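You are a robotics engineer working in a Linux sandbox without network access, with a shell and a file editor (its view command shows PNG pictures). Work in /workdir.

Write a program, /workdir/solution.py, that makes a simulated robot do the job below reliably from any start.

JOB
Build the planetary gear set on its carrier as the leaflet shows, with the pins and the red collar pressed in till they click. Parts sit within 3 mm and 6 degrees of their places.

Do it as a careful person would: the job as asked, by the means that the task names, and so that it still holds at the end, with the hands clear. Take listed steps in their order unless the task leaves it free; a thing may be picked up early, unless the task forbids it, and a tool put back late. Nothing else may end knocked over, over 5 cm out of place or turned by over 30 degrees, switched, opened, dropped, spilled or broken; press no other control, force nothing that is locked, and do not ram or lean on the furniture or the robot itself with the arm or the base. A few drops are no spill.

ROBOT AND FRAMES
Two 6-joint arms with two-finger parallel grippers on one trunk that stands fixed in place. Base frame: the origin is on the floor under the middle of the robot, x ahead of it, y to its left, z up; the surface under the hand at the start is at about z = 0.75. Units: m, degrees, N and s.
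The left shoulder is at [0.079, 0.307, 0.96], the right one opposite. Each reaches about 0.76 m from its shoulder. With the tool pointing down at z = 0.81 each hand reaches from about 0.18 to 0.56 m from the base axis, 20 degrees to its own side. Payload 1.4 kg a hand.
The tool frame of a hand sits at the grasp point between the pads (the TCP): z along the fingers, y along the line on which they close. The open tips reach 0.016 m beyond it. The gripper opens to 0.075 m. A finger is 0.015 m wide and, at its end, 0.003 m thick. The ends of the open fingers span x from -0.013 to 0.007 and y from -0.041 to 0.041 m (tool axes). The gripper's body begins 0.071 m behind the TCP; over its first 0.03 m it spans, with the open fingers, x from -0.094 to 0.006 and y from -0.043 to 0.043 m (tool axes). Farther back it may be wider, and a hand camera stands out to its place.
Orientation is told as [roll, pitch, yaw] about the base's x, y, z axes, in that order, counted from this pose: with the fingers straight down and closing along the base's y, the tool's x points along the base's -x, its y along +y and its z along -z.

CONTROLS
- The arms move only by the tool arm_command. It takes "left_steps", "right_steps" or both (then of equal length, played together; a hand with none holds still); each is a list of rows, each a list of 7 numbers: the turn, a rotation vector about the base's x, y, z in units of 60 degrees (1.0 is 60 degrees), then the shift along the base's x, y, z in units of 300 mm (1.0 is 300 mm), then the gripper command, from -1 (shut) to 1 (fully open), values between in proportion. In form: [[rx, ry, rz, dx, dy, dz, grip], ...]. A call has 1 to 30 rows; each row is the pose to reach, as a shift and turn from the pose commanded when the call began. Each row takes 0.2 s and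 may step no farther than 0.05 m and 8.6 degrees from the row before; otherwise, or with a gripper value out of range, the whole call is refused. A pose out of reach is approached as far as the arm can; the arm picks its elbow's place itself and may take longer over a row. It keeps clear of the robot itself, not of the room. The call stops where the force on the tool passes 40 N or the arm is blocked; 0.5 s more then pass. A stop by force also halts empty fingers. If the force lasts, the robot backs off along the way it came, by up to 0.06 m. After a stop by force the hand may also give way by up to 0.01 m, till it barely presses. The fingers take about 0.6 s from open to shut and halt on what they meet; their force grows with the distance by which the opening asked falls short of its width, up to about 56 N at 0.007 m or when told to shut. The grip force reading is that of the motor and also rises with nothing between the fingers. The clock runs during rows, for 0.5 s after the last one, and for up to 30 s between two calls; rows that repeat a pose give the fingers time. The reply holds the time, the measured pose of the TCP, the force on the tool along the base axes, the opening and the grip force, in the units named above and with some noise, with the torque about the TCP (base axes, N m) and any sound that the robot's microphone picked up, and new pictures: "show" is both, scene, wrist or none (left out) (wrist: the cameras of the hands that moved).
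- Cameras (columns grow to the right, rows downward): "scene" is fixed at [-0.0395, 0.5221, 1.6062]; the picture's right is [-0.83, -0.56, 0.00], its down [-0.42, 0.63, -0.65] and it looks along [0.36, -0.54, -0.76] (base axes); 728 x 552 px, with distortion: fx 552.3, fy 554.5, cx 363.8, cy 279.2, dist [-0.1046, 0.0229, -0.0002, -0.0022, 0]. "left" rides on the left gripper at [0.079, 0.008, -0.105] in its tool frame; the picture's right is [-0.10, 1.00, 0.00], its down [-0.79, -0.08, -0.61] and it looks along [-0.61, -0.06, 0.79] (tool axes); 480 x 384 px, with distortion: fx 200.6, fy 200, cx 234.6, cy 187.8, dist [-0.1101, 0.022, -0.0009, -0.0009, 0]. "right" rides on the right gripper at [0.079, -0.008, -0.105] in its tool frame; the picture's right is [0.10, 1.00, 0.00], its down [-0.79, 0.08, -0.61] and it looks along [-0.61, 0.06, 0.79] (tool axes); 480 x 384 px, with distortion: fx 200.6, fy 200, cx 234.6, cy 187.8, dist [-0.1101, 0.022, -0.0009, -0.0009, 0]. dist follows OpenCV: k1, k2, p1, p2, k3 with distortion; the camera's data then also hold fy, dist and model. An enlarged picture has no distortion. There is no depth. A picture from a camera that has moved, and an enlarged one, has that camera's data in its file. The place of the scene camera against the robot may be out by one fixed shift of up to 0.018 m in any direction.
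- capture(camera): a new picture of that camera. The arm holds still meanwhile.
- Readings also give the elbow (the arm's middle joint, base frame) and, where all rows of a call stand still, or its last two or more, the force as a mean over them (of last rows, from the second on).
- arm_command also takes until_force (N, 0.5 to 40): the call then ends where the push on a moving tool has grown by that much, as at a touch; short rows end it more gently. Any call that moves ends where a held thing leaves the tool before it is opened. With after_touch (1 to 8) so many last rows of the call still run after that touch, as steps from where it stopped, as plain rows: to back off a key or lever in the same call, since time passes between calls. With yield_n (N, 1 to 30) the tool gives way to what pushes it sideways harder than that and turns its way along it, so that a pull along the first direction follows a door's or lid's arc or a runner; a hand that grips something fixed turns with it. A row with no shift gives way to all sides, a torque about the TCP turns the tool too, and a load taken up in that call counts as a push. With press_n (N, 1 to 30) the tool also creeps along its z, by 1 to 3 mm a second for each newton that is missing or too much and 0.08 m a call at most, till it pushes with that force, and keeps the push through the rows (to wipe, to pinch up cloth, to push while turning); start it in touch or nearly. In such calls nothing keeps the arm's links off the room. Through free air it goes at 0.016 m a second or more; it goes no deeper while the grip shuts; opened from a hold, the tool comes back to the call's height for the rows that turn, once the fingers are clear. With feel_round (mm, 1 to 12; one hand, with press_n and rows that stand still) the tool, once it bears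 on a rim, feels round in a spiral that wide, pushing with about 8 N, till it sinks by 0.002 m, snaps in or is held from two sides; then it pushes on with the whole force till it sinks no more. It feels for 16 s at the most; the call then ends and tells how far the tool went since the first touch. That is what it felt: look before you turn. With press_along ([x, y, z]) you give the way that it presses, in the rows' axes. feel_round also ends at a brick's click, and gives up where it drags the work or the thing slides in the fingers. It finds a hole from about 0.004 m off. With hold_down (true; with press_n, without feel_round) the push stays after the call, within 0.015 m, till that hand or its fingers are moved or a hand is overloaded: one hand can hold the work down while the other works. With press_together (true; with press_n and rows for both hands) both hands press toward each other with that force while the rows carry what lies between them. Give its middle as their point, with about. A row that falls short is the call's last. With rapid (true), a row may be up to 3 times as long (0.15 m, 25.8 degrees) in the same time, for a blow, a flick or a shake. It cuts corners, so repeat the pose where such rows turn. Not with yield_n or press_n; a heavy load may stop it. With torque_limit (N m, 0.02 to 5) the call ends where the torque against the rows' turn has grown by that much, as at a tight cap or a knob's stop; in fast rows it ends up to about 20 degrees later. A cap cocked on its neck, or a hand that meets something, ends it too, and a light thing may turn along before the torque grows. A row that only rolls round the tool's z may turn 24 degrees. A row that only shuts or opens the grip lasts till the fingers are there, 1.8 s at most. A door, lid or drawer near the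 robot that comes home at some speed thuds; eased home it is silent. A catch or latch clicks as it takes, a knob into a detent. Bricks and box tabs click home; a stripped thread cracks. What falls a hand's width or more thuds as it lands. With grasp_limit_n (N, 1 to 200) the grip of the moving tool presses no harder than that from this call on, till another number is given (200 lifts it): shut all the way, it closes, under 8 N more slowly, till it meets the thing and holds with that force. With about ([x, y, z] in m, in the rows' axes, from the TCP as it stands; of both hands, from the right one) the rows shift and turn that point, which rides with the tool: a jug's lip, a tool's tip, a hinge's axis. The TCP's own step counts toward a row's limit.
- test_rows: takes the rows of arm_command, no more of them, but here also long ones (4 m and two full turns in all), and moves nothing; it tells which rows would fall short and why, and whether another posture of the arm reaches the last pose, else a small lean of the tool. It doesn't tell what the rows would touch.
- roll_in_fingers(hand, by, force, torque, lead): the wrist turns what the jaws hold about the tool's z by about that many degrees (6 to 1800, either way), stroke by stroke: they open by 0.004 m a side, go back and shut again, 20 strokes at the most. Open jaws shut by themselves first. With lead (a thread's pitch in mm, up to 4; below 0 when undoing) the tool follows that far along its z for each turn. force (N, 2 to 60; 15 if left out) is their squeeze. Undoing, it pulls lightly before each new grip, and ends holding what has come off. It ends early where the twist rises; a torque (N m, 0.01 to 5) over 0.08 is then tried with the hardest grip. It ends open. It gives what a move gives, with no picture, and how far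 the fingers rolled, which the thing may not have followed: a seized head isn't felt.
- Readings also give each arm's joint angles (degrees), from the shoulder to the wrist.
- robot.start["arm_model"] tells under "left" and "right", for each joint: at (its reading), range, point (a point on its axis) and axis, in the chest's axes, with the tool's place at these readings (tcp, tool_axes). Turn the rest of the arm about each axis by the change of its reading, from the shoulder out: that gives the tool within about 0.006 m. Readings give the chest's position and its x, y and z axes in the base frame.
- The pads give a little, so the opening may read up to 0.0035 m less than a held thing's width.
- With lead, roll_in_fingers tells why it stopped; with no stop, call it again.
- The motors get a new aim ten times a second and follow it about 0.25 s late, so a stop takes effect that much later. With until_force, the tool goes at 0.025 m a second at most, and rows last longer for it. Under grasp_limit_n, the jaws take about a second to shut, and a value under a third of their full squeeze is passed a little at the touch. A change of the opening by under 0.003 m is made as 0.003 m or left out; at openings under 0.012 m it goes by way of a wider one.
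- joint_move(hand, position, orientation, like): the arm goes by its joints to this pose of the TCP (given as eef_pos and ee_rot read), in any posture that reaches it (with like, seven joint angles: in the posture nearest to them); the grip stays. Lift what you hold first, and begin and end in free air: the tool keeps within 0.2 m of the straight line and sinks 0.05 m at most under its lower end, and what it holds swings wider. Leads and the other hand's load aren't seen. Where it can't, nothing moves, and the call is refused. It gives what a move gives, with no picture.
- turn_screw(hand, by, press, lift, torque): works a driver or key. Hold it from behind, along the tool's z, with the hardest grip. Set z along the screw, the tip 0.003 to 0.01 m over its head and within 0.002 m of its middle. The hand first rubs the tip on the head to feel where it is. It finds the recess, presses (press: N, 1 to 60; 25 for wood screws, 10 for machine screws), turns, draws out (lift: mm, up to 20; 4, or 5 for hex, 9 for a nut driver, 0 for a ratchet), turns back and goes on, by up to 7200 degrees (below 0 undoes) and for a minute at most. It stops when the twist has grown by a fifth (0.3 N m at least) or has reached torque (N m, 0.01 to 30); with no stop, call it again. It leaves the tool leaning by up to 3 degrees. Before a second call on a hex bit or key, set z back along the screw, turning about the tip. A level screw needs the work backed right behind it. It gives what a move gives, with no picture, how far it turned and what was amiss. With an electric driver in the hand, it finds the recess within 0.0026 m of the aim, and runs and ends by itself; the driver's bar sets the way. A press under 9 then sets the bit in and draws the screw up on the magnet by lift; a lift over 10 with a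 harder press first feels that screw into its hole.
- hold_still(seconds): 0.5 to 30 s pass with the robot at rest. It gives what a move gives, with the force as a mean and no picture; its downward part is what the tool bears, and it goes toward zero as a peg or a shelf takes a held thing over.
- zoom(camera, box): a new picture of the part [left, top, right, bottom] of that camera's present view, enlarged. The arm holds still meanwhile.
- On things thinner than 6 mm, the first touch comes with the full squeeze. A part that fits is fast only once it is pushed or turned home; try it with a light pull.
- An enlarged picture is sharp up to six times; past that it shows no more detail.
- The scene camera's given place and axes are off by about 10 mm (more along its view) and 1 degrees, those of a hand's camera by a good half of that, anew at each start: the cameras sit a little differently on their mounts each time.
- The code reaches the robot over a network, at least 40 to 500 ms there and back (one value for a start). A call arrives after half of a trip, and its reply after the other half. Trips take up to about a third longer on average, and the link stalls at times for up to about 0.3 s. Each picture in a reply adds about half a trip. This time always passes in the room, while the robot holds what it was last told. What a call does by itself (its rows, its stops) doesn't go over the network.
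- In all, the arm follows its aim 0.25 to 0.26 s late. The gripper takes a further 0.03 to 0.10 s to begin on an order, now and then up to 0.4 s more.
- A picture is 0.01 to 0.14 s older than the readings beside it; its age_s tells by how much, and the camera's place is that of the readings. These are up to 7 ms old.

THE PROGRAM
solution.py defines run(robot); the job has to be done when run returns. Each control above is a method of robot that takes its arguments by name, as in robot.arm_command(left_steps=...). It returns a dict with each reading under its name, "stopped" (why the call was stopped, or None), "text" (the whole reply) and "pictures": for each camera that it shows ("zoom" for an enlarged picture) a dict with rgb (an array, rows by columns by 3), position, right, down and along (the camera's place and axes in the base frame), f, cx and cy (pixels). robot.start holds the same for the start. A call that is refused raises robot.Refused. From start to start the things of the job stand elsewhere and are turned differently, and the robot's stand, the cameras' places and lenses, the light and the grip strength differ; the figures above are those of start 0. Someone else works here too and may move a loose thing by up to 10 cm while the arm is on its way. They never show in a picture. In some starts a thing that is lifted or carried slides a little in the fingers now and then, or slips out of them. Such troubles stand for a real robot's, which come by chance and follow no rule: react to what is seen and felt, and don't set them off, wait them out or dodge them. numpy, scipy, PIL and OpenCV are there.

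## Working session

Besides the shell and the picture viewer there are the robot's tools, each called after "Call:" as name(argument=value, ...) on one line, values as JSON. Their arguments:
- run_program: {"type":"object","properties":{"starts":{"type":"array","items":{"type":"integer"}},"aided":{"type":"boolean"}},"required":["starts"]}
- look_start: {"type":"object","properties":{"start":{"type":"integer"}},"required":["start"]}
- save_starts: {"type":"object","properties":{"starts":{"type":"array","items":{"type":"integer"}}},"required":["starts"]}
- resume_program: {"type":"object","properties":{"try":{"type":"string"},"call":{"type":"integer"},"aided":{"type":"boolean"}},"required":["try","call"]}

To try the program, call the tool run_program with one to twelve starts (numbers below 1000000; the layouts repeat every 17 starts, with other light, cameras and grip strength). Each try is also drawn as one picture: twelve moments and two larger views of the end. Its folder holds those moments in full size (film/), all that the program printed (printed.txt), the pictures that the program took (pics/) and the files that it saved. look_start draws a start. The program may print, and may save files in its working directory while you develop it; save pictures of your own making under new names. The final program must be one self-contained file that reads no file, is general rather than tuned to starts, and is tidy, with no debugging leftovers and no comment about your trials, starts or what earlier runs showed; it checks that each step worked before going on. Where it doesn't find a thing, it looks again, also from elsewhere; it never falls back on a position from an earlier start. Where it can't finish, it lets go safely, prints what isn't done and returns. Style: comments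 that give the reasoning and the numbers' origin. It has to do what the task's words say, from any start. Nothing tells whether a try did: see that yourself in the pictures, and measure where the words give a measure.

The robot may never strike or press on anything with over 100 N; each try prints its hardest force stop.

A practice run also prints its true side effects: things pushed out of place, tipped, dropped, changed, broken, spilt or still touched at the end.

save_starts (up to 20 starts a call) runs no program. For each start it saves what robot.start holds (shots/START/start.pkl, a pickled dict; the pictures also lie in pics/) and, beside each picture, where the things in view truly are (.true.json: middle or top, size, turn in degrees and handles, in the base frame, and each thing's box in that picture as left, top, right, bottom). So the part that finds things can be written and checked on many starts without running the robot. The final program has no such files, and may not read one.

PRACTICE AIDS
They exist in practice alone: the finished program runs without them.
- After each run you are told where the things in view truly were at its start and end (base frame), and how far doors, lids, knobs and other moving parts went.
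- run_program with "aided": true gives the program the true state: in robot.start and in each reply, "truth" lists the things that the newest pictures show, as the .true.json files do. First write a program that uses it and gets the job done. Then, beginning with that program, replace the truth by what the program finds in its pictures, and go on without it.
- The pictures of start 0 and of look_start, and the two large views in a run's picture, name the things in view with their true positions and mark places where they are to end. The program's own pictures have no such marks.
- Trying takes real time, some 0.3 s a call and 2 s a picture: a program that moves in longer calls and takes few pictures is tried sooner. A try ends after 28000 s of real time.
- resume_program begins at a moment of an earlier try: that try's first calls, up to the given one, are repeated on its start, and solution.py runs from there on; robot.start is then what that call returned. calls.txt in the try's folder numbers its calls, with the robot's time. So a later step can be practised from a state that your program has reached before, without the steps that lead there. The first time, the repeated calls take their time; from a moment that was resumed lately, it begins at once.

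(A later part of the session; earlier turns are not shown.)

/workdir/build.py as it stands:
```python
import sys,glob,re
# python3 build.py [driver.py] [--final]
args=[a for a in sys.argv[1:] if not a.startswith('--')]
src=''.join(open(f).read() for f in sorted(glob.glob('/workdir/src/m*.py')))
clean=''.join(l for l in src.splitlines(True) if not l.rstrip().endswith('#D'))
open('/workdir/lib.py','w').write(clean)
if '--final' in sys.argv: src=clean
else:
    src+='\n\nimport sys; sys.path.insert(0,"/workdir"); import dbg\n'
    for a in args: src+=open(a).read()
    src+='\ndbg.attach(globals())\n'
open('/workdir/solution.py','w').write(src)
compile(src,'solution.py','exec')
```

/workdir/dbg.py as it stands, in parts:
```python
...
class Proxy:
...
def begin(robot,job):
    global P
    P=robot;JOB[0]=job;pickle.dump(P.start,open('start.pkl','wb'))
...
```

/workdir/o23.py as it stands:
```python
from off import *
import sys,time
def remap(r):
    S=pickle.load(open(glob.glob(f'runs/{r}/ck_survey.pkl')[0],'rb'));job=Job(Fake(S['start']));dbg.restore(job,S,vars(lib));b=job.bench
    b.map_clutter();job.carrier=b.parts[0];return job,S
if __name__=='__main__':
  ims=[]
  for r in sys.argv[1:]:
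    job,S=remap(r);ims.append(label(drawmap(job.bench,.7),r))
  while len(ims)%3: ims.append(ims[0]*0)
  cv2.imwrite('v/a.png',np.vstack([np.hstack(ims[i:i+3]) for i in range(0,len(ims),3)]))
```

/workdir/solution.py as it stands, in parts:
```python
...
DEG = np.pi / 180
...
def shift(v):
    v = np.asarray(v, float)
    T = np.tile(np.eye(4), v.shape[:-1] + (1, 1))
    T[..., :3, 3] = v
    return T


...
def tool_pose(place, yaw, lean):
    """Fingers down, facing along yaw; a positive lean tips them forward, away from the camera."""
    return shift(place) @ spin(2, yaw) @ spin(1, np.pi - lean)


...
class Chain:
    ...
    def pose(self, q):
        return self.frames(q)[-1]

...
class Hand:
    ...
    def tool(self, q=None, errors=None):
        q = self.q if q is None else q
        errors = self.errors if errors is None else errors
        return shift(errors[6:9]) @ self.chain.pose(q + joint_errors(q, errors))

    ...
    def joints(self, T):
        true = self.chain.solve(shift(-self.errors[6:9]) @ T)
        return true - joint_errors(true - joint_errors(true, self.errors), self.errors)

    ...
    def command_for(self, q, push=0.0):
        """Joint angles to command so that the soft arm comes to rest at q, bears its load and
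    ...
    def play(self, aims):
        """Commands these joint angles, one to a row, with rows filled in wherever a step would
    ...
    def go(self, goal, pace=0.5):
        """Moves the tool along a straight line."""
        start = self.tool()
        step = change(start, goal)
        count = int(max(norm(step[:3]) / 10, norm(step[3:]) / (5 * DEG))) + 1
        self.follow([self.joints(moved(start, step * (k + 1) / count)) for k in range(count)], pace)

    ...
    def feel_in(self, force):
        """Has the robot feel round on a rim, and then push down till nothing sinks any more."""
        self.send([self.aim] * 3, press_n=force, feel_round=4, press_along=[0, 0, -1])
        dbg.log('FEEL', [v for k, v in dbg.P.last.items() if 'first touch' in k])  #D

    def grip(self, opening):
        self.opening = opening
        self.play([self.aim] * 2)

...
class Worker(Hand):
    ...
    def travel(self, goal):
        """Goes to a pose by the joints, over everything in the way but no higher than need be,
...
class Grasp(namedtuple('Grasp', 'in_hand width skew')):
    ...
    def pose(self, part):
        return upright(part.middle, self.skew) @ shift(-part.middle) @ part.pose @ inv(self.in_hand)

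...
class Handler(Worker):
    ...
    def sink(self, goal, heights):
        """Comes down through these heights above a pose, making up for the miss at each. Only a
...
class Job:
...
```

View /workdir/v/a.png

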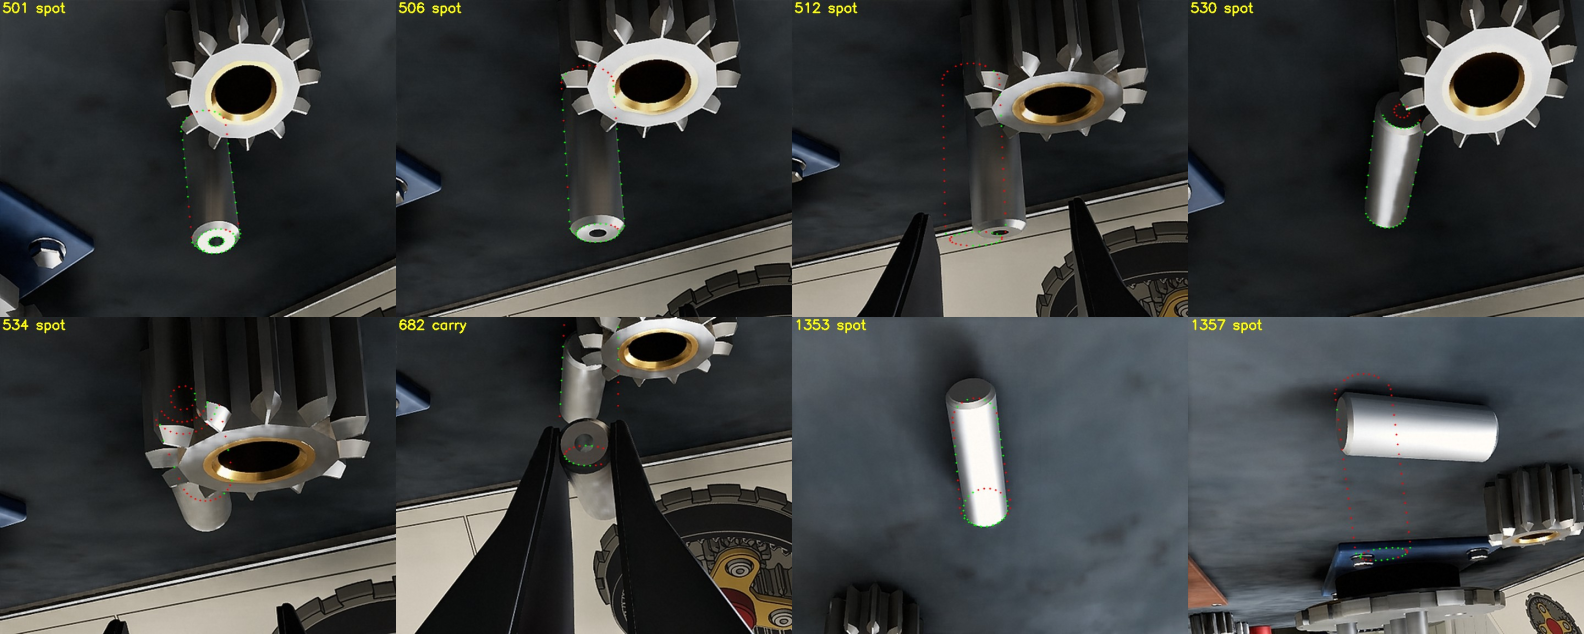

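```bash
cd /workdir && python3 build.py && cat >> solution.py <<'E'


def run(robot):
    robot = dbg.Proxy(robot)
    job = Job(robot)
    dbg.begin(robot, job)
    hand = job.hands[1]
    hand.grip(0)
    goal = tool_pose([660, -100, 764], 15 * DEG, 35 * DEG)
    hand.travel(shift(60 * Z) @ goal)
    def down():
        hand.sink(goal, np.r_[40, 30, 20, 14])
        h = hand.sink(goal, np.r_[12:-24:-2])
        dbg.log('h', h, hand.force)
        return shift(h * Z) @ goal
    def check():
        hand.lead[:] = 0
        for z in (50, 30):
            hand.go(shift(z * Z) @ goal)
            dbg.log('free', z, dbg.d6(hand.chain.pose(hand.aim), hand.chain.pose(hand.q)), hand.force)
    check()
    g = down()
    q = hand.joints(g)
    for f in (8, 12, 16, 20, 23, 26):
        hand.play([hand.command_for(q, v) for v in [*np.linspace(3, f, 5)[1:], f - 0.2, f / 2, 3, 3]])
        dbg.log('ramp', f, dbg.d6(g, hand.tool()), hand.force, hand.stopped)
    check()
    for k in range(2):
        g = down()
        hand.feel_in(5)
        dbg.log(dbg.P.last['text'].split('left_eef')[0][:900], [l for l in dbg.P.last['text'].split('\n') if not l.startswith(('left', 'right_', 'chest'))])
        dbg.log('after', dbg.d6(g, hand.tool()), hand.force, hand.stopped)
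        hand.play([hand.aim] * 2)
        dbg.log('still', dbg.d6(g, hand.tool()), hand.force, hand.stopped)
        check()
    dbg.log(robot.test_rows(right_steps=[[0, 0, 0, 0, 0, 0.01, -1]])['text'])
    r = robot.arm_command(right_steps=[[0, 0, 0, 0, 0, 0, -1]], yield_n=30)
    dbg.log(r['text'])
E
```

```text
(no output)
```

Call:
run_program(starts=[3], aided=true)

```text
start 3: the program ran to its end; ended at 178 s after 74 calls; force stops 0; side effects: none; picture: runs/034_start3/film.png
truly, at the start (base frame, m): needle thrust bearing middle [0.455, -0.038, 0.764], turned -90.0 degrees; centre gear middle [0.482, -0.24, 0.761], turned 109.0 degrees; planet pinion middle [0.482, -0.145, 0.76], turned -86.0 degrees; planet pinion middle [0.564, 0.153, 0.76], turned -134.0 degrees; planet pinion middle [0.592, 0.412, 0.76], turned 5.0 degrees; planet pinion middle [0.761, 0.317, 0.76], turned 169.0 degrees; ring gear middle [0.639, -0.211, 0.76], turned -6.0 degrees; star plate middle [0.455, 0.056, 0.764], turned -45.0 degrees; pinion pin middle [0.399, 0.218, 0.756], turned -161.0 degrees; pinion pin middle [0.588, 0.29, 0.756], turned 32.0 degrees; pinion pin middle [0.54, -0.123, 0.756], turned -137.0 degrees; pinion pin middle [0.471, 0.394, 0.756], turned 89.0 degrees; lock collar middle [0.507, -0.311, 0.756], turned 117.0 degrees; planet carrier middle [0.61, 0.02, 0.786], turned -90.0 degrees; bore plug middle [0.46, 0.454, 0.76], turned -90.0 degrees
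truly, at the end (base frame, m): needle thrust bearing middle [0.455, -0.038, 0.764], turned -90.0 degrees; centre gear middle [0.482, -0.24, 0.761], turned 109.0 degrees; planet pinion middle [0.47, -0.149, 0.76], turned -118.0 degrees; planet pinion middle [0.564, 0.153, 0.76], turned -134.0 degrees; planet pinion middle [0.592, 0.412, 0.76], turned 5.0 degrees; planet pinion middle [0.761, 0.317, 0.76], turned 169.0 degrees; ring gear middle [0.639, -0.211, 0.76], turned -6.0 degrees; star plate middle [0.455, 0.056, 0.764], turned -45.0 degrees; pinion pin middle [0.399, 0.218, 0.756], turned -161.0 degrees; pinion pin middle [0.588, 0.29, 0.756], turned 32.0 degrees; pinion pin middle [0.534, -0.12, 0.756], turned 164.0 degrees; pinion pin middle [0.471, 0.394, 0.756], turned 89.0 degrees; lock collar middle [0.507, -0.311, 0.756], turned 117.0 degrees; planet carrier middle [0.61, 0.02, 0.786], turned -90.0 degrees; leaflet middle [0.827, 0.05, 0.883], turned -91.0 degrees; bore plug middle [0.46, 0.454, 0.76], turned -90.0 degrees
```

```bash
cd /workdir && grep -v -E 'sink|travel' runs/034_start3/log.txt | cut -c1-700; cat o26.py | head -30
```

```text
   4 free 50 [-3.2 -2.9 -10.5 -0.4 1.3 -0.0] [1.1 0.7 -1.8]
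   5 free 30 [1.4 -1.9 -0.0 -0.0 -0.1 -0.2] [1.0 0.2 0.0]
  22 h -7.03 [0.3 -0.5 4.2]
  23 ramp 8 [-0.5 0.0 -1.0 -0.0 -0.4 -0.2] [-2.3 0.3 5.3] False
  24 ramp 12 [-0.4 0.2 -0.9 -0.1 -0.1 -0.1] [-2.5 -0.1 5.1] False
  25 ramp 16 [-0.5 0.1 -1.0 -0.1 -0.3 -0.1] [-1.8 -1.6 4.1] False
  26 ramp 20 [-0.5 0.2 -0.9 -0.1 -0.3 -0.2] [-2.9 -1.1 5.5] False
  27 ramp 23 [-0.3 0.1 -0.5 -0.2 -0.3 -0.3] [1.0 0.5 5.8] False
  28 STOPPED  10 (right hand): the arm was blocked (hand on something outside)
  28 ramp 26 [-3.4 -0.9 -6.2 -0.6 0.3 -0.3] [-6.8 -2.1 0.8] stopped in row 10 (right hand): the arm was blocked (hand on something outside); the commanded pose is now the measured one
  29 free 50 [-6.8 -0.1 -9.0 -0.6 1.6 0.1] [2.3 0.5 1.3]
  30 free 30 [-8.2 -0.7 -6.5 -0.8 2.0 0.2] [-5.1 -1.4 -0.1]
  48 h -7.03 [-3.0 -1.5 4.1]
  49 FEEL [[0.0013, 0.0008, -0.0016]]
  49 time_s: 107.4
 ['time_s: 107.4', "right joints allow a turn about the tool's z of: [110.0, -120.0]", 'the right tool went since the first touch: [0.0013, 0.0008, -0.0016]', 'stops so far: 1']
  49 after [0.3 -1.7 -4.1 5.1 -12.7 0.6] [6.9 3.6 5.8] False
  50 still [-0.0 -1.8 -4.6 5.0 -12.6 0.6] [3.2 2.1 7.0] False
  51 free 50 [-48.7 -25.4 -57.4 0.4 -0.5 0.7] [1.9 0.3 -0.5]
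  52 free 30 [-48.8 -25.7 -38.2 0.5 -0.1 1.1] [-5.0 -1.6 5.7]
  68 h -6.80 [-9.2 -3.4 13.1]
  69 FEEL [[0.0005, 0.0, 0.0]]
  69 time_s: 168.2
 ['time_s: 168.2', "right joints allow a turn about the tool's z of: [110.0, -120.0]", 'the right tool went since the first touch: [0.0005, 0.0, 0.0]', 'stops so far: 1']
  69 after [-51.6 -10.5 1.3 0.1 0.2 0.9] [-2.7 0.1 7.1] False
  70 still [-51.6 -10.5 1.3 0.1 0.2 0.9] [-2.7 -0.3 7.5] False
  71 free 50 [-57.4 -27.0 -40.9 0.0 1.9 0.9] [-1.5 -1.3 0.5]
  72 free 30 [-59.6 -30.3 -37.3 -1.0 2.7 0.8] [-3.9 -0.8 3.0]
  73 every row is in reach
  74 time_s: 178.1
left_eef_pos: [0.3167, 0.1051, 0.9861]
left_ee_rot: [-0.2, 0.1, 0.0]
left_ft_force: [0.2, 1.0, 0.1]
left_torque: [-0.01, -0.01, 0.0]
left_finger_gap: 0.075
left_finger_force: 0.0
left_joint angles: [32.9, 19.1, 0.0, 80.8, 80.0, 89.7, 32.8]
left_elbow: [0.15, 0.2418, 1.2089]
right_eef_pos: [0.6035, -0.1308, 0.7638]
right_ee_rot: [-0.2, -33.0, 15.8]
right_ft_force: [-4.5, -1.3, 3.7]
right_torque: [0.01, -0.05, -0.01]
right_finger_gap: 0.0
right_finger_force: 40.9
right_joint angles: [17.5, 59.1, 0.0, 69.5, 18.4, 91.2, 1.4]
right_elbow: [0.2949, -0.2261, 1.0959]
right joints allow a turn about the tool's z of: [120.0, -120.0]
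chest position: [-0.0002, 0.0001, 0.9601]
chest axes: [[1.0, 0.0, 0.0001], [0.0, 1.0, 0.0], [-0.0001, 0.0, 1.0]]
stops so far: 1
from o23 import *
job,S=remap('030_start9');h=job.hands[0];h.errors[:9]=0
for shape,yaws in ((PIN,range(0,180,15)),(PINION,[0]),(COLLAR,[0])):
  out=[]
  for yaw in yaws:
    for r in range(740,600,-5):
        pl=np.array([79+r,300,0.])
        pose=on_bench(pl,yaw*DEG)@(shift(6*Z)@spin(1,np.pi/2)@shift(-18*Z) if shape is PIN else np.eye(4))
        part=Part(shape,pose);w,c,g=grasps(part);T=w.pose(part)
        if (np.minimum(h.leeway(T),h.leeway(shift(HOVER*Z)@T))>2.5*DEG).any(): out.append((yaw,r));break
  print(shape.name,out)
```

```bash
cd /workdir && wc -l src/*.py && cat src/m2_arm.py
```

```text
  114 src/m1_geometry.py
  246 src/m2_arm.py
  255 src/m3_vision.py
  196 src/m4_parts.py
  174 src/m5_bench.py
  117 src/m6_worker.py
  195 src/m7_survey.py
  276 src/m8_handling.py
  354 src/m9_job.py
 1927 total


# ---------------------------------------------------------------------- arms

OPEN = 75.0                                 # widest opening of the fingers
# Stiffness of the joints in N mm per radian, from how far they yield under a known push.
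STIFFNESS = np.array([75e3, 75e3, 75e3, 9.5e3, 9.5e3, 9.5e3])
# Beyond the motors, and so unseen by the readings: play in the swivel, and sag of shoulder, elbow
# and wrist (rows) as upper arm, forearm and hand (columns) stick out level. Both were measured
# by looking at things of known place from many postures.
PLAY = 0.15 * DEG
SAG = np.array([[0.75, 0.5, 0.25], [0, 0.55, 0.25], [0, 0, 0.6]]) * DEG


def read_pose(reply, side):
    roll, pitch, yaw = np.radians(reply[side + '_ee_rot'])
    return (shift(np.array(reply[side + '_eef_pos']) * 1000) @ spin(2, yaw) @ spin(1, pitch)
            @ spin(0, roll) @ spin(1, np.pi))


def frame(origin, axes):
    """Pose from an origin in metres and three axes, which come rounded."""
    T = shift(np.array(origin) * 1000)
    u, _, v = np.linalg.svd(np.transpose(axes))
    T[:3, :3] = u @ v
    return T


def picture_pose(picture):
    return frame(picture['position'], [picture[k] for k in ('right', 'down', 'along')])


class Chain:
    """Closed-form kinematics: a swivel, three joints that pitch, a side tilt and a roll."""
    AXES = (2, 1, 1, 1, 0, 2)

    def __init__(self, start, side):
        model = start['arm_model'][side]
        used = [i for i, axis in enumerate(model['axis']) if any(axis)]
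        chest = np.array(start['chest position'])
        point = (np.array(model['point'])[used] + chest) * 1000
        axis = np.array(model['axis'])[used]
        self.first_pose = tool = frame(model['tcp'] + chest, model['tool_axes'])
        wrist = point[5] + axis[5] * ((point[4] - point[5]) @ axis[5])
        self.base = np.r_[point[0, :2], point[1, 2]]
        self.crank = norm(point[1] - self.base)
        self.upper, self.fore, self.link = norm(np.diff([*point[1:4], wrist], axis=0))
        self.offset = -apply(inv(tool), wrist)
        q = self.solve(tool)
        sign = np.sign((self.jacobian(q)[3:].T * axis).sum(1))
        travel = np.radians(np.array(model['range']) - np.array(model['at'])[:, None])[used]
        self.low, self.high = np.sort(q[:, None] + sign[:, None] * travel).T

    def frames(self, q):
        steps = (self.base, self.crank * X, self.upper * Z, self.fore * Z, self.link * Z, 0 * Z)
        out = [np.eye(4)]
        for i, (step, axis) in enumerate(zip(steps, self.AXES)):
            out.append(out[-1] @ shift(step) @ spin(axis, q[..., i]))
        return out[1:] + [out[-1] @ shift(self.offset)]

    def pose(self, q):
        return self.frames(q)[-1]

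    def jacobian(self, q):
        *joints, tool = self.frames(q)
        axis = np.array([T[:3, k] for T, k in zip(joints, self.AXES)])
        lever = place_of(tool) - place_of(np.array(joints))
        return np.vstack([np.cross(axis, lever).T, axis.T])

    def solve(self, T):
        """Joint angles, elbow up; out of reach, those of the stretched arm."""
        wrist = place_of(T) - T[..., :3, :3] @ self.offset - self.base
        swivel = np.arctan2(wrist[..., 1], wrist[..., 0])
        M = spin(2, -swivel) @ T
        pitch = np.arctan2(M[..., 0, 2], M[..., 2, 2]) % (2 * np.pi)
        out = norm(wrist[..., :2]) - self.crank - self.link * np.sin(pitch)
        up = wrist[..., 2] - self.link * np.cos(pitch)
        a, b = self.upper, self.fore
        elbow = np.arccos(np.clip((out ** 2 + up ** 2 - a * a - b * b) / (2 * a * b), -1, 1))
        shoulder = np.arctan2(out, up) - np.arctan2(b * np.sin(elbow), a + b * np.cos(elbow))
        return np.stack([swivel, shoulder, elbow, pitch - shoulder - elbow,
                         -np.arcsin(np.clip(M[..., 1, 2], -1, 1)),
                         np.arctan2(M[..., 1, 0], M[..., 1, 1])], -1)


def joint_errors(q, errors):
    out = np.zeros_like(q) + errors[:6]
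    # Counted from a posture in the middle of the work, so that the offsets stay small.
    level = np.sin(np.cumsum(q[..., 1:4], -1)) - [0.4, 0.9, 0.3]
    out[..., 1:4] += level @ SAG.T * (1 + errors[15:])
    return out


class Hand:
    """One arm with its gripper and camera.

    The readings come from the motors and miss the true pose by an offset in each joint and a
    shift of the whole arm; the camera sits a little off its nominal mount. These errors are
    measured on the carrier and the fingertips, and all poses that a Hand takes or gives are
    corrected by them.
    """

    def __init__(self, robot, side):
        self.robot, self.side = robot, side
        self.chain = Chain(robot.start, side)
        self.lens = robot.start['pictures'][side]
        self.nominal_mount = inv(self.chain.first_pose) @ picture_pose(self.lens)
        self.errors = np.zeros(18)          # 6 joints, 3 shift, 6 camera mount, 3 extra sag
        self.opening = OPEN                 # as commanded
        self.q = self.chain.solve(self.chain.first_pose)
        self.aim = self.q.copy()            # joint angles of the commanded pose
        self.clicked = False                # whether a part has been heard to snap in
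        self.take_reading(robot.start)
        self.held, self.in_hand = None, np.eye(4)   # a part, and its pose in tool axes
        self.held_gap = 0.0
        self.lead = np.zeros(6)             # what the command adds to make up for friction and sag

    def take_reading(self, reply):
        q = self.chain.solve(read_pose(reply, self.side))
        q[0] = np.clip(self.q[0], q[0] - PLAY, q[0] + PLAY)
        self.q = q
        self.gap = reply[self.side + '_finger_gap'] * 1000
        self.force = np.array(reply[self.side + '_ft_force'])
        self.stopped = reply['stopped'] or 'out of reach' in reply['text']
        self.clicked |= any(sound in str(reply.get('heard')) for sound in ('snap', 'click'))

    def tool(self, q=None, errors=None):
        q = self.q if q is None else q
        errors = self.errors if errors is None else errors
        return shift(errors[6:9]) @ self.chain.pose(q + joint_errors(q, errors))

    def mount(self, errors=None):
        return moved(self.nominal_mount, (self.errors if errors is None else errors)[9:15])

    def camera(self, q=None, errors=None):
        return self.tool(q, errors) @ self.mount(errors)

    def joints(self, T):
        true = self.chain.solve(shift(-self.errors[6:9]) @ T)
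        return true - joint_errors(true - joint_errors(true, self.errors), self.errors)

    def leeway(self, T):
        """Angle left to the nearest joint limit. An arm that is stretched, or whose wrist is
        over its own base, follows badly; both count as limits."""
        q = self.joints(T)
        room = np.minimum(q - self.chain.low, self.chain.high - q).min(-1)
        wrist = norm((place_of(self.chain.frames(q)[4]) - self.chain.base)[..., :2])
        return np.minimum(np.minimum(room, q[..., 2] - 16 * DEG), (wrist - 130) / 200)

    @property
    def load(self):
        return self.held.shape.weight if self.held else 0.0

    def command_for(self, q, push=0.0):
        """Joint angles to command so that the soft arm comes to rest at q, bears its load and
        pushes down with this force (N). Just commanding a lower pose would also shove sideways,
        so each joint is bent by what it yields."""
        force = (self.load - push) * Z
        lever = self.chain.pose(q)[:3, :3] @ place_of(self.in_hand)
        q = q + self.chain.jacobian(q).T @ np.r_[force, np.cross(lever, force)] / STIFFNESS
        q = self.chain.solve(moved(self.chain.pose(q), self.lead))
        return np.clip(q, self.chain.low + 0.5 * DEG, self.chain.high - 0.5 * DEG)

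    def rows(self, aims):
        """These joint angles as the robot takes them: shifts and turns from the present command."""
        origin, grip = self.chain.pose(self.aim), float(min(2 * self.opening / OPEN - 1, 1))
        steps = np.array([change(origin, T) for T in self.chain.pose(np.array(aims))])
        rows = np.c_[steps[:, 3:] / (60 * DEG), steps[:, :3] / 300, np.full(len(steps), grip)]
        return {self.side + '_steps': rows.tolist()}

    def send(self, aims, **options):
        self.take_reading(self.robot.arm_command(**self.rows(aims), **options))
        self.aim = aims[-1]
        if self.stopped:                    # the robot then commands the pose it has got to
            self.aim, self.lead = self.q.copy(), np.zeros(6)
        if self.held and self.gap < self.held_gap - 5:
            part = self.held
            part.pose = self.tool() @ self.in_hand
            self.held, self.in_hand = None, np.eye(4)
            raise Missing('the %s slipped out of the fingers' % part.shape.name, part)

    def play(self, aims):
        """Commands these joint angles, one to a row, with rows filled in wherever a step would
        pass the robot's limit of 50 mm or 8.6 degrees."""
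        todo = [self.aim]
        for aim in aims:
            poses = self.chain.pose(np.linspace(todo[-1], aim, 5))
            step = np.max([norm(change(A, B).reshape(2, 3)) for A, B in zip(poses, poses[1:])], 0)
            count = int(max(4 * step / [44, 7.6 * DEG])) + 1
            todo += list(np.linspace(todo[-1], aim, count + 1)[1:])
        for first in range(1, len(todo), 30):
            self.send(todo[first:first + 30])
            if self.stopped:
                return

    def follow(self, path, pace=1.0):
        """Runs along a path of joint angles, easing in and out so that the soft arm doesn't swing.
        At pace 1 a row averages 22 mm or 4 degrees."""
        path = np.array([self.aim] + [self.command_for(q) for q in path])
        poses = self.chain.pose(path)
        steps = np.array([norm(change(A, B).reshape(2, 3)) for A, B in zip(poses, poses[1:])])
        length = np.r_[0, np.cumsum((steps / [22, 4 * DEG]).max(1) + 1e-9)]
        count = int(length[-1] / pace) + 2
        eased = (1 - np.cos(np.pi * np.arange(1, count + 1) / count)) / 2 * length[-1]
        aims = np.transpose([np.interp(eased, length, column) for column in path.T])
        self.play([*aims, aims[-1], aims[-1]])  # two more rows let the arm come to rest

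    def go(self, goal, pace=0.5):
        """Moves the tool along a straight line."""
        start = self.tool()
        step = change(start, goal)
        count = int(max(norm(step[:3]) / 10, norm(step[3:]) / (5 * DEG))) + 1
        self.follow([self.joints(moved(start, step * (k + 1) / count)) for k in range(count)], pace)

    def correct(self, goal):
        """Adds part of the present miss to the lead; all of it would overshoot, because friction
        lets go in jerks. The robot itself leaves turns under half a degree undone."""
        miss = change(self.tool() @ self.in_hand, goal @ self.in_hand)
        miss[3:] *= norm(miss[3:]) > 0.6 * DEG
        limit = np.r_[[30] * 3, [10 * DEG] * 3]
        self.lead = np.clip(self.lead + 0.65 * miss, -limit, limit)

    def push(self, goal, force):
        self.play(np.linspace(self.aim, self.command_for(self.joints(goal), force), 5)[1:])

    def feel_in(self, force):
        """Has the robot feel round on a rim, and then push down till nothing sinks any more."""
        self.send([self.aim] * 3, press_n=force, feel_round=4, press_along=[0, 0, -1])
        dbg.log('FEEL', [v for k, v in dbg.P.last.items() if 'first touch' in k])  #D

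    def grip(self, opening):
        self.opening = opening
        self.play([self.aim] * 2)

    def look(self, point, radius):
        """An enlarged picture that takes in this radius round a point."""
        lens = self.lens
        seen = apply(inv(self.camera()), np.asarray(point, float))
        # Past six times, a box 64 pixels high, enlarging shows no more.
        half = np.array([1.25, 1]) * np.clip(lens['f'] * radius / max(seen[2], 1), 32, 190)
        size = np.array(lens['rgb'].shape[1::-1])
        middle = np.clip(project(lens, seen), half, size - half)
        box = [int(round(v)) for v in (*(middle - half), *(middle + half))]
        picture = self.robot.zoom(camera=self.side, box=box)['pictures']['zoom']
        dbg.creep(self, picture_pose(picture))  #D
        return View(picture, self, point)
```

```bash
cd /workdir && cat src/m9_job.py
```

```text
# ----------------------------------------------------------------------- job

# The leaflet's steps. For each kind of part: its places on the carrier, and three heights of its
# lower face above the disc: in its seat, where it first meets its guide, and from where it slides
# home by itself (None for the parts that are pressed in).
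Step = namedtuple('Step', 'shape places seat entry slides')
CENTRE = np.zeros((1, 3))
STEPS = [Step(PIN, HOLES, -8, 0, None), Step(BEARING, CENTRE, 0, 35, 16),
         Step(SUN, CENTRE, 4, 35, 23), Step(PINION, HOLES, 0, 28, 16),
         Step(RING, CENTRE, 0, 20, 15), Step(STAR, CENTRE, 21, 28, 25),
         Step(COLLAR, CENTRE, 26, 35, None)]
OFFSETS = (0, 75, -40, 35)                  # each sweep of the bench looks from other places


class Job:
    def __init__(self, robot):
        self.bench = Bench()
        self.hands = [Handler(robot, side, self.bench) for side in ('left', 'right')]
        self.setbacks = (Trouble, robot.Refused)
        self.carrier = None
        self.phase = 0.0                    # the centre gear's turn, at a full circle to a tooth
        self.missed = []                    # places at which a part was looked for in vain
        self.sweeps = 0

    def seated(self, shape):
        return [part for part in self.bench.of_kind(shape) if part.seat is not None]

    def use(self, hand):
        """Gets the other hand out of this one's way."""
        for other in self.hands:
            if other is not hand:
                other.park()
        return hand

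    def open_seats(self, step):
        taken = [place_of(part.seat) for part in self.seated(step.shape)]
        return [shift(place + step.seat * Z) for place in step.places
                if all(norm((place - other)[:2]) > 10 for other in taken)]

    def on_carrier(self, step):
        """Goals in all the seats that are open to a part; a gear's teeth have to mesh."""
        shape = step.shape
        count = shape.teeth[0] if shape.teeth else 4 if shape is STAR else 24
        yaws = np.arange(count) * 2 * np.pi / count
        if shape in (PINION, RING):
            # On each line of centres a tooth faces a gap, and all tooth counts divide by four.
            yaws = yaws + (np.pi * (shape is PINION) - self.phase) / count
        goals = np.vstack([seat @ spin(2, yaws) for seat in self.open_seats(step)])
        # Fingers that lean backward are for parts close to the robot; here they have no room.
        return lambda hand, in_hand: (self.carrier.pose @ goals, 60 * (in_hand[0, 2] > 0.02))

    def on_bench(self, part):
        """Goals on bare mat near the carrier, where a part can be taken anew."""
        bench = self.bench
        spots = bench.spots[::10, ::10].reshape(-1, 3)
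        taken = bench.relief([part], 0)(bench.spots) < -1
        room = ndimage.distance_transform_edt(~taken)[bench.cells(spots)] * bench.CELL
        cost = norm(spots - place_of(self.carrier.pose)) / 80
        cost += (part.shape.radius + 45 - room).clip(0) / 5
        best = np.argsort(cost)[:60]
        which, yaw = grid(best, np.arange(24) * 15 * DEG)

        def goals_for(hand, in_hand):
            ways = list(attitudes(part.shape, in_hand))
            goals = np.reshape([upright(spots[which], yaw) @ way for way in ways], (-1, 4, 4))
            # Upright is best. A lying part is stood up most easily with its top toward the arm.
            away = (goals[:, :3, 2] * unit(place_of(goals) - hand.chain.base)).sum(1)
            up = goals[:, 2, 2]
            return goals, np.tile(cost[which], len(ways)) + 20 * (1 - up) + 4 * away * (up < 0.5)
        return goals_for

    def choose(self, parts, goals_of):
        """The cost, grasp, hand and part by which a goal is most easily reached. A hand that has
        already looked at a part is given the edge."""
        options = []
        for part in parts:
            goals_for, crowding = goals_of(part), self.bench.crowding(part)
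            for hand in self.hands:
                cost, grasp = hand.plan(part, goals_for, crowding)
                options.append((cost - 2 * (part.studied_by == hand.side), grasp, hand, part))
        dbg.log('options', np.array([o[0] for o in options]))  #D
        return min(options, key=lambda option: option[0], default=(np.inf, None, None, None))

    def sight(self, hand):
        """Takes a picture of the carrier and the held part. Gives the view and the carrier's pose
        as this hand sees it now, which takes out the play in its joints."""
        carrier = self.carrier
        view = hand.look(place_of(carrier.pose) + 15 * Z, 78)
        held = None  #D
        if hand.held:
            hand.measure(view)
            held = dbg.LAST  #D
        outline = self.bench.outline(view, CARRIER, [carrier])
        fit = refine(view, outline, carrier.pose, belief_of([2, 2, 1], [0.3, 0.3, 1]),
                     reaches=(9, 6, 4, 3, 2, 2))
        dbg.show('sight', view, fit, held)  #D
        dbg.log('carrier', fit.support, len(fit.edges), dbg.d6(carrier.pose, fit.pose))  #D
        return view, fit.pose if fit.support > 0.4 else carrier.pose

    def height_seen(self, hand, seat):
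        """How high the held part is above its seat; infinite if it is beside it."""
        miss = change(self.sight(hand)[1] @ seat, hand.held.pose)
        dbg.log('miss', miss[:3], miss[3:] / DEG, dbg.truth(hand.held.middle))  #D
        return miss[2] if norm(miss[:2]) < 7 else np.inf

    def press_in(self, hand, step, seat, goal):
        """Presses till the part clicks, which takes 10 to 20 N; beyond 25 N a part slides in the
        fingers. Gives the height above the seat at which it ends."""
        hand.clicked = False
        hand.sink(goal, step.entry - step.seat + np.arange(1, -10, -2))
        dbg.log('reached', change(goal, hand.tool())[2], 'entry', step.entry - step.seat)  #D
        for force in (8, 12, 16, 20, 23, 26):
            hand.push(goal, force)
            dbg.log('push', force, dbg.d6(goal, hand.tool()), hand.force, hand.clicked)  #D
            # 12 N take a part nearly home, unless it stands on the rim; more would not help then.
            on_rim = force >= 12 and change(goal, hand.tool())[2] > 1.5
            if hand.clicked or on_rim or hand.stopped:
                break
        hand.push(goal, 2)
        self.height_seen(hand, seat)  #D
        return 0 if hand.clicked else np.inf

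    def slide_on(self, hand, step, seat, goal):
        """Lowers the part as far as the fingers have room, feeling round where it catches.
        Gives the height above the seat at which it ends."""
        entry, slides = step.entry - step.seat, step.slides - step.seat
        above = self.bench.relief([hand.held], 0)
        overlap = -above(apply(goal, hand_hull(hand.gap + 6, hand.mount()))).min()
        lowest = np.clip(overlap, -2, slides - 4)
        height = hand.sink(goal, np.linspace(entry + 1, lowest, int((entry - lowest) / 3) + 2))
        dbg.log('reached', height, 'entry', entry, 'lowest', lowest)  #D
        height = self.height_seen(hand, seat)
        for _ in range(3):
            if height < max(lowest, 0) + 3:
                break
            hand.feel_in(5)
            before, height = height, self.height_seen(hand, seat)
            if height > before - 2:
                break
        return height

    def insert(self, hand, step):
        part, entry = hand.held, step.entry - step.seat
        # The joints let go in jerks, so a try may miss by chance. What the camera judges worst is
        # the held part's distance, so later tries vary that.
        for offset in (0, 0, -1.5, 1.5, 0):
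            seat = inv(self.carrier.pose) @ hand.carry(
                self.on_carrier(step), self.bench.crowding(part), entry + 21)
            dbg.log('INSERT', part.shape.name, seat[:3, 3])  #D
            aside = shift(offset * heading(yaw_of(hand.tool())))
            for heights in ([18, 15, 12], [9, 7, 5], [3]):
                goal = aside @ self.sight(hand)[1] @ seat @ inv(hand.in_hand)
                hand.sink(goal, entry + np.array(heights))
            height = (self.slide_on if step.slides else self.press_in)(hand, step, seat, goal)
            if height < (step.slides or step.entry) - step.seat:
                hand.let_go(8)
                part.pose = self.carrier.pose @ seat
                # Let go above its seat, it has to be seen there; else it only must not be seen
                # to have come up again.
                if not step.slides or not self.look_into(hand, step, part, [seat]):
                    if height > 2:
                        raise Missing('the %s is not in its seat' % part.shape.name, part)
                    part.seat = seat
                if part.seat is None:
                    raise Trouble('the %s is stuck above its seat' % part.shape.name)
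                return
            hand.go(shift((entry + 15) * Z) @ goal)
        raise Trouble('the %s does not go in' % part.shape.name)

    def look_into(self, hand, step, part, seats, needed=0.0):
        """Looks, from up to three sides, for a part in or above one of these seats, and notes where
        it is. Tells whether it was found, with at least the support needed."""
        belief, found = belief_of([0.6, 0.6, 3], [2, 2, 8]), False
        for choice in range(3):
            hand.face(place_of(self.carrier.pose), 200, choice, ASLANT)
            view, carrier = self.sight(hand)
            fits = []
            for seat in seats:
                for height in np.arange(0, step.entry - step.seat + 2, 2.5):
                    fit = examine(self.bench, view, part.shape, carrier @ shift(height * Z) @ seat,
                                  belief, [part])
                    if fit and fit.support > needed:
                        fit.seat = seat if change(carrier @ seat, fit.pose)[2] < 3 else None
                        fits.append(fit)
            dbg.log('SEATED', unit(view.eye - place_of(carrier))[2], np.array([[f.share * 10, change(carrier @ seats[0], f.pose)[2]] for f in fits[:6]]), dbg.truth(place_of(carrier @ seats[0]) + part.shape.height / 2 * Z))  #D
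            if fits:
                fit = max(fits, key=lambda fit: fit.share - 0.1 * (fit.seat is None))
                dbg.show('seat', view, fit)  #D
                found, part.seat = True, fit.seat
                part.pose = self.carrier.pose @ (inv(carrier) @ fit.pose if fit.seat is None
                                                 else fit.seat)
            if part.seat is not None:
                break
        return found

    def read_phase(self, hand):
        """Looks from above at how the meshed gears stand."""
        if hand.face(place_of(self.carrier.pose), 200):
            view, carrier = self.sight(hand)
            total = 0
            for part in self.seated(SUN) + self.seated(PINION):
                clarity, pose = self.bench.teeth(view, part.shape, carrier @ part.seat, [part])
                turn = part.shape.teeth[0] * yaw_of(inv(carrier) @ pose)
                total += clarity ** 2 * np.exp(1j * (turn if part.shape is SUN else np.pi - turn))
                dbg.log('phase', clarity, wrap(turn if part.shape is SUN else np.pi - turn) / DEG)  #D
            self.phase = np.angle(total)

    def advance(self, step):
        """Takes the next move toward getting one more part of this step in its place: straight
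        there if that is easy enough, else to a spot from which it will be."""
        loose = [part for part in self.bench.of_kind(step.shape) if part.seat is None]
        if not loose:
            return self.hunt(step)
        loose = [part for part in loose if part.studied_by or part.doubts] or loose
        cost, grasp, hand, part = self.choose(
            [part for part in loose if part.stands], lambda part: self.on_carrier(step))
        direct = part is not None and cost < 45 + 25 * part.moves
        if not direct:
            cost, grasp, hand, part = self.choose(loose, self.on_bench)
        if cost == np.inf:
            raise Missing('no hand reaches the %s' % step.shape.name, part)
        self.use(hand)
        if part.studied_by != hand.side:
            return hand.study(part)
        hand.grip(grasp.opening)
        if not hand.reaches(grasp.pose(part)):
            dbg.log('barred', hand.side, cost, dbg.tp(grasp.pose(part)), grasp.skew)  #D
            return part.barred.append(grasp.pose(part))
        hand.pick(part, grasp)
        if not direct:
            return hand.set_down(self.on_bench(part), self.bench.crowding(part))
        self.insert(hand, step)
        if step.shape in (SUN, PINION):
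            self.read_phase(hand)

    def hunt(self, step, place=None):
        """Looks for a missing part: round its last place, all over the bench, and in its seats."""
        bench, shape = self.bench, step.shape
        known = len(bench.of_kind(shape))

        def found(views, least):
            for poses_at in (resting_poses, standing_poses, poses_on_disc):
                discover(bench, shape, views, poses_at, least, self.missed)
                if len(bench.of_kind(shape)) > known:
                    dbg.log('FOUND', shape.name, bench.parts[-1].middle, dbg.truth(bench.parts[-1].middle))  #D
                    return True

        views = []
        if place is not None:
            offsets = [0 * X, 0 * X, *110 * heading(np.arange(5) * 0.4 * np.pi)]
            for k, offset in enumerate(offsets):
                spot = place_of(on_bench(place + offset, height=10))
                hand = self.use(min(self.hands, key=lambda hand: norm(hand.chain.base - spot)))
                view = hand.inspect(spot, 130, 290, k == 1)
                if view: dbg.show('hunt', view)  #D
                if view:
                    views.append(view)
                    if found([view], 0.72):
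                        return
        self.sweeps += 1
        offset = OFFSETS[self.sweeps % len(OFFSETS)]
        views += [view for hand in self.hands for view in sweep(self.use(hand), offset)]
        if found(views, 0.72):
            return
        part = Part(shape, np.eye(4))
        if self.look_into(self.use(self.hands[0]), step, part, self.open_seats(step), 0.6):
            bench.parts.append(part)
        elif not found(views, 0):
            raise Trouble('a %s cannot be found' % shape.name)

    def back_off(self):
        for hand in self.hands:
            if hand.tool()[2, 3] < TABLE + 110:
                hand.lead = np.zeros(6)
                hand.rise(25)

    def clear_hands(self):
        """After a setback: backs off, and puts down whatever is still held."""
        self.back_off()
        for hand in self.hands:
            if hand.held:
                hand.set_down(self.on_bench(hand.held), self.bench.crowding(hand.held))

    def prepare(self):
        for offset in OFFSETS:
            try:
                self.carrier = survey(self.hands, self.bench, offset)
                return
            except self.setbacks as setback:
                dbg.log('TROUBLE', setback.args[0])  #D
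                reason = setback
                self.back_off()
        raise reason

    def work_through(self, step):
        """Does one step of the leaflet. Every move begins with a look, so after a setback it simply
        goes on from what is then seen."""
        count, setbacks, upset, lost = len(step.places), 0, False, None
        for _ in range(60 + 30 * count):    # a part takes two to six moves when all goes well
            try:
                if upset:
                    self.clear_hands()
                    upset = False
                elif lost:
                    part, lost = lost, None
                    self.hunt(step, part.middle)
                elif len(self.seated(step.shape)) < count:
                    self.advance(step)
                else:
                    return
            except self.setbacks as setback:
                dbg.log('TROUBLE', setback.args[0])  #D
                setbacks, upset = setbacks + 1, True
                if isinstance(setback, Missing):
                    lost = setback.args[1]
                    self.bench.parts.remove(lost)
                    self.missed.append(lost.middle)
                if setbacks > 5 + 3 * count:
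                    raise
        raise Trouble('the %s cannot be brought to its seat' % step.shape.name)

    def finish(self):
        """Gets both hands empty and clear, and tells what is left undone."""
        for hand in self.hands:
            with suppress(*self.setbacks):
                if hand.held:
                    self.clear_hands()
            with suppress(*self.setbacks):
                if hand.held:               # lowers it where it is till it bears on something
                    hand.sink(hand.tool(), np.arange(-4, -200, -4))
                    hand.let_go(16)
            with suppress(*self.setbacks):
                hand.park()
        left = ['%s (%d)' % (step.shape.name, len(self.open_seats(step)))
                for step in STEPS if self.open_seats(step)]
        print('Not in place: ' + ', '.join(left) if left else 'The gear set is built.')


def run(robot):
    robot = dbg.Proxy(robot)  #D
    job = Job(robot)
    dbg.begin(robot, job)  #D
    try:
        job.prepare()
        dbg.surveyed()  #D
        for step in STEPS:
            if dbg.skip(step.shape.name): continue  #D
            job.work_through(step)
    except job.setbacks as setback:
        print('Stopped:', setback.args[0])
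    except Exception: dbg.log(dbg.traceback.format_exc()); print('CRASH')  #D
    job.finish()
```

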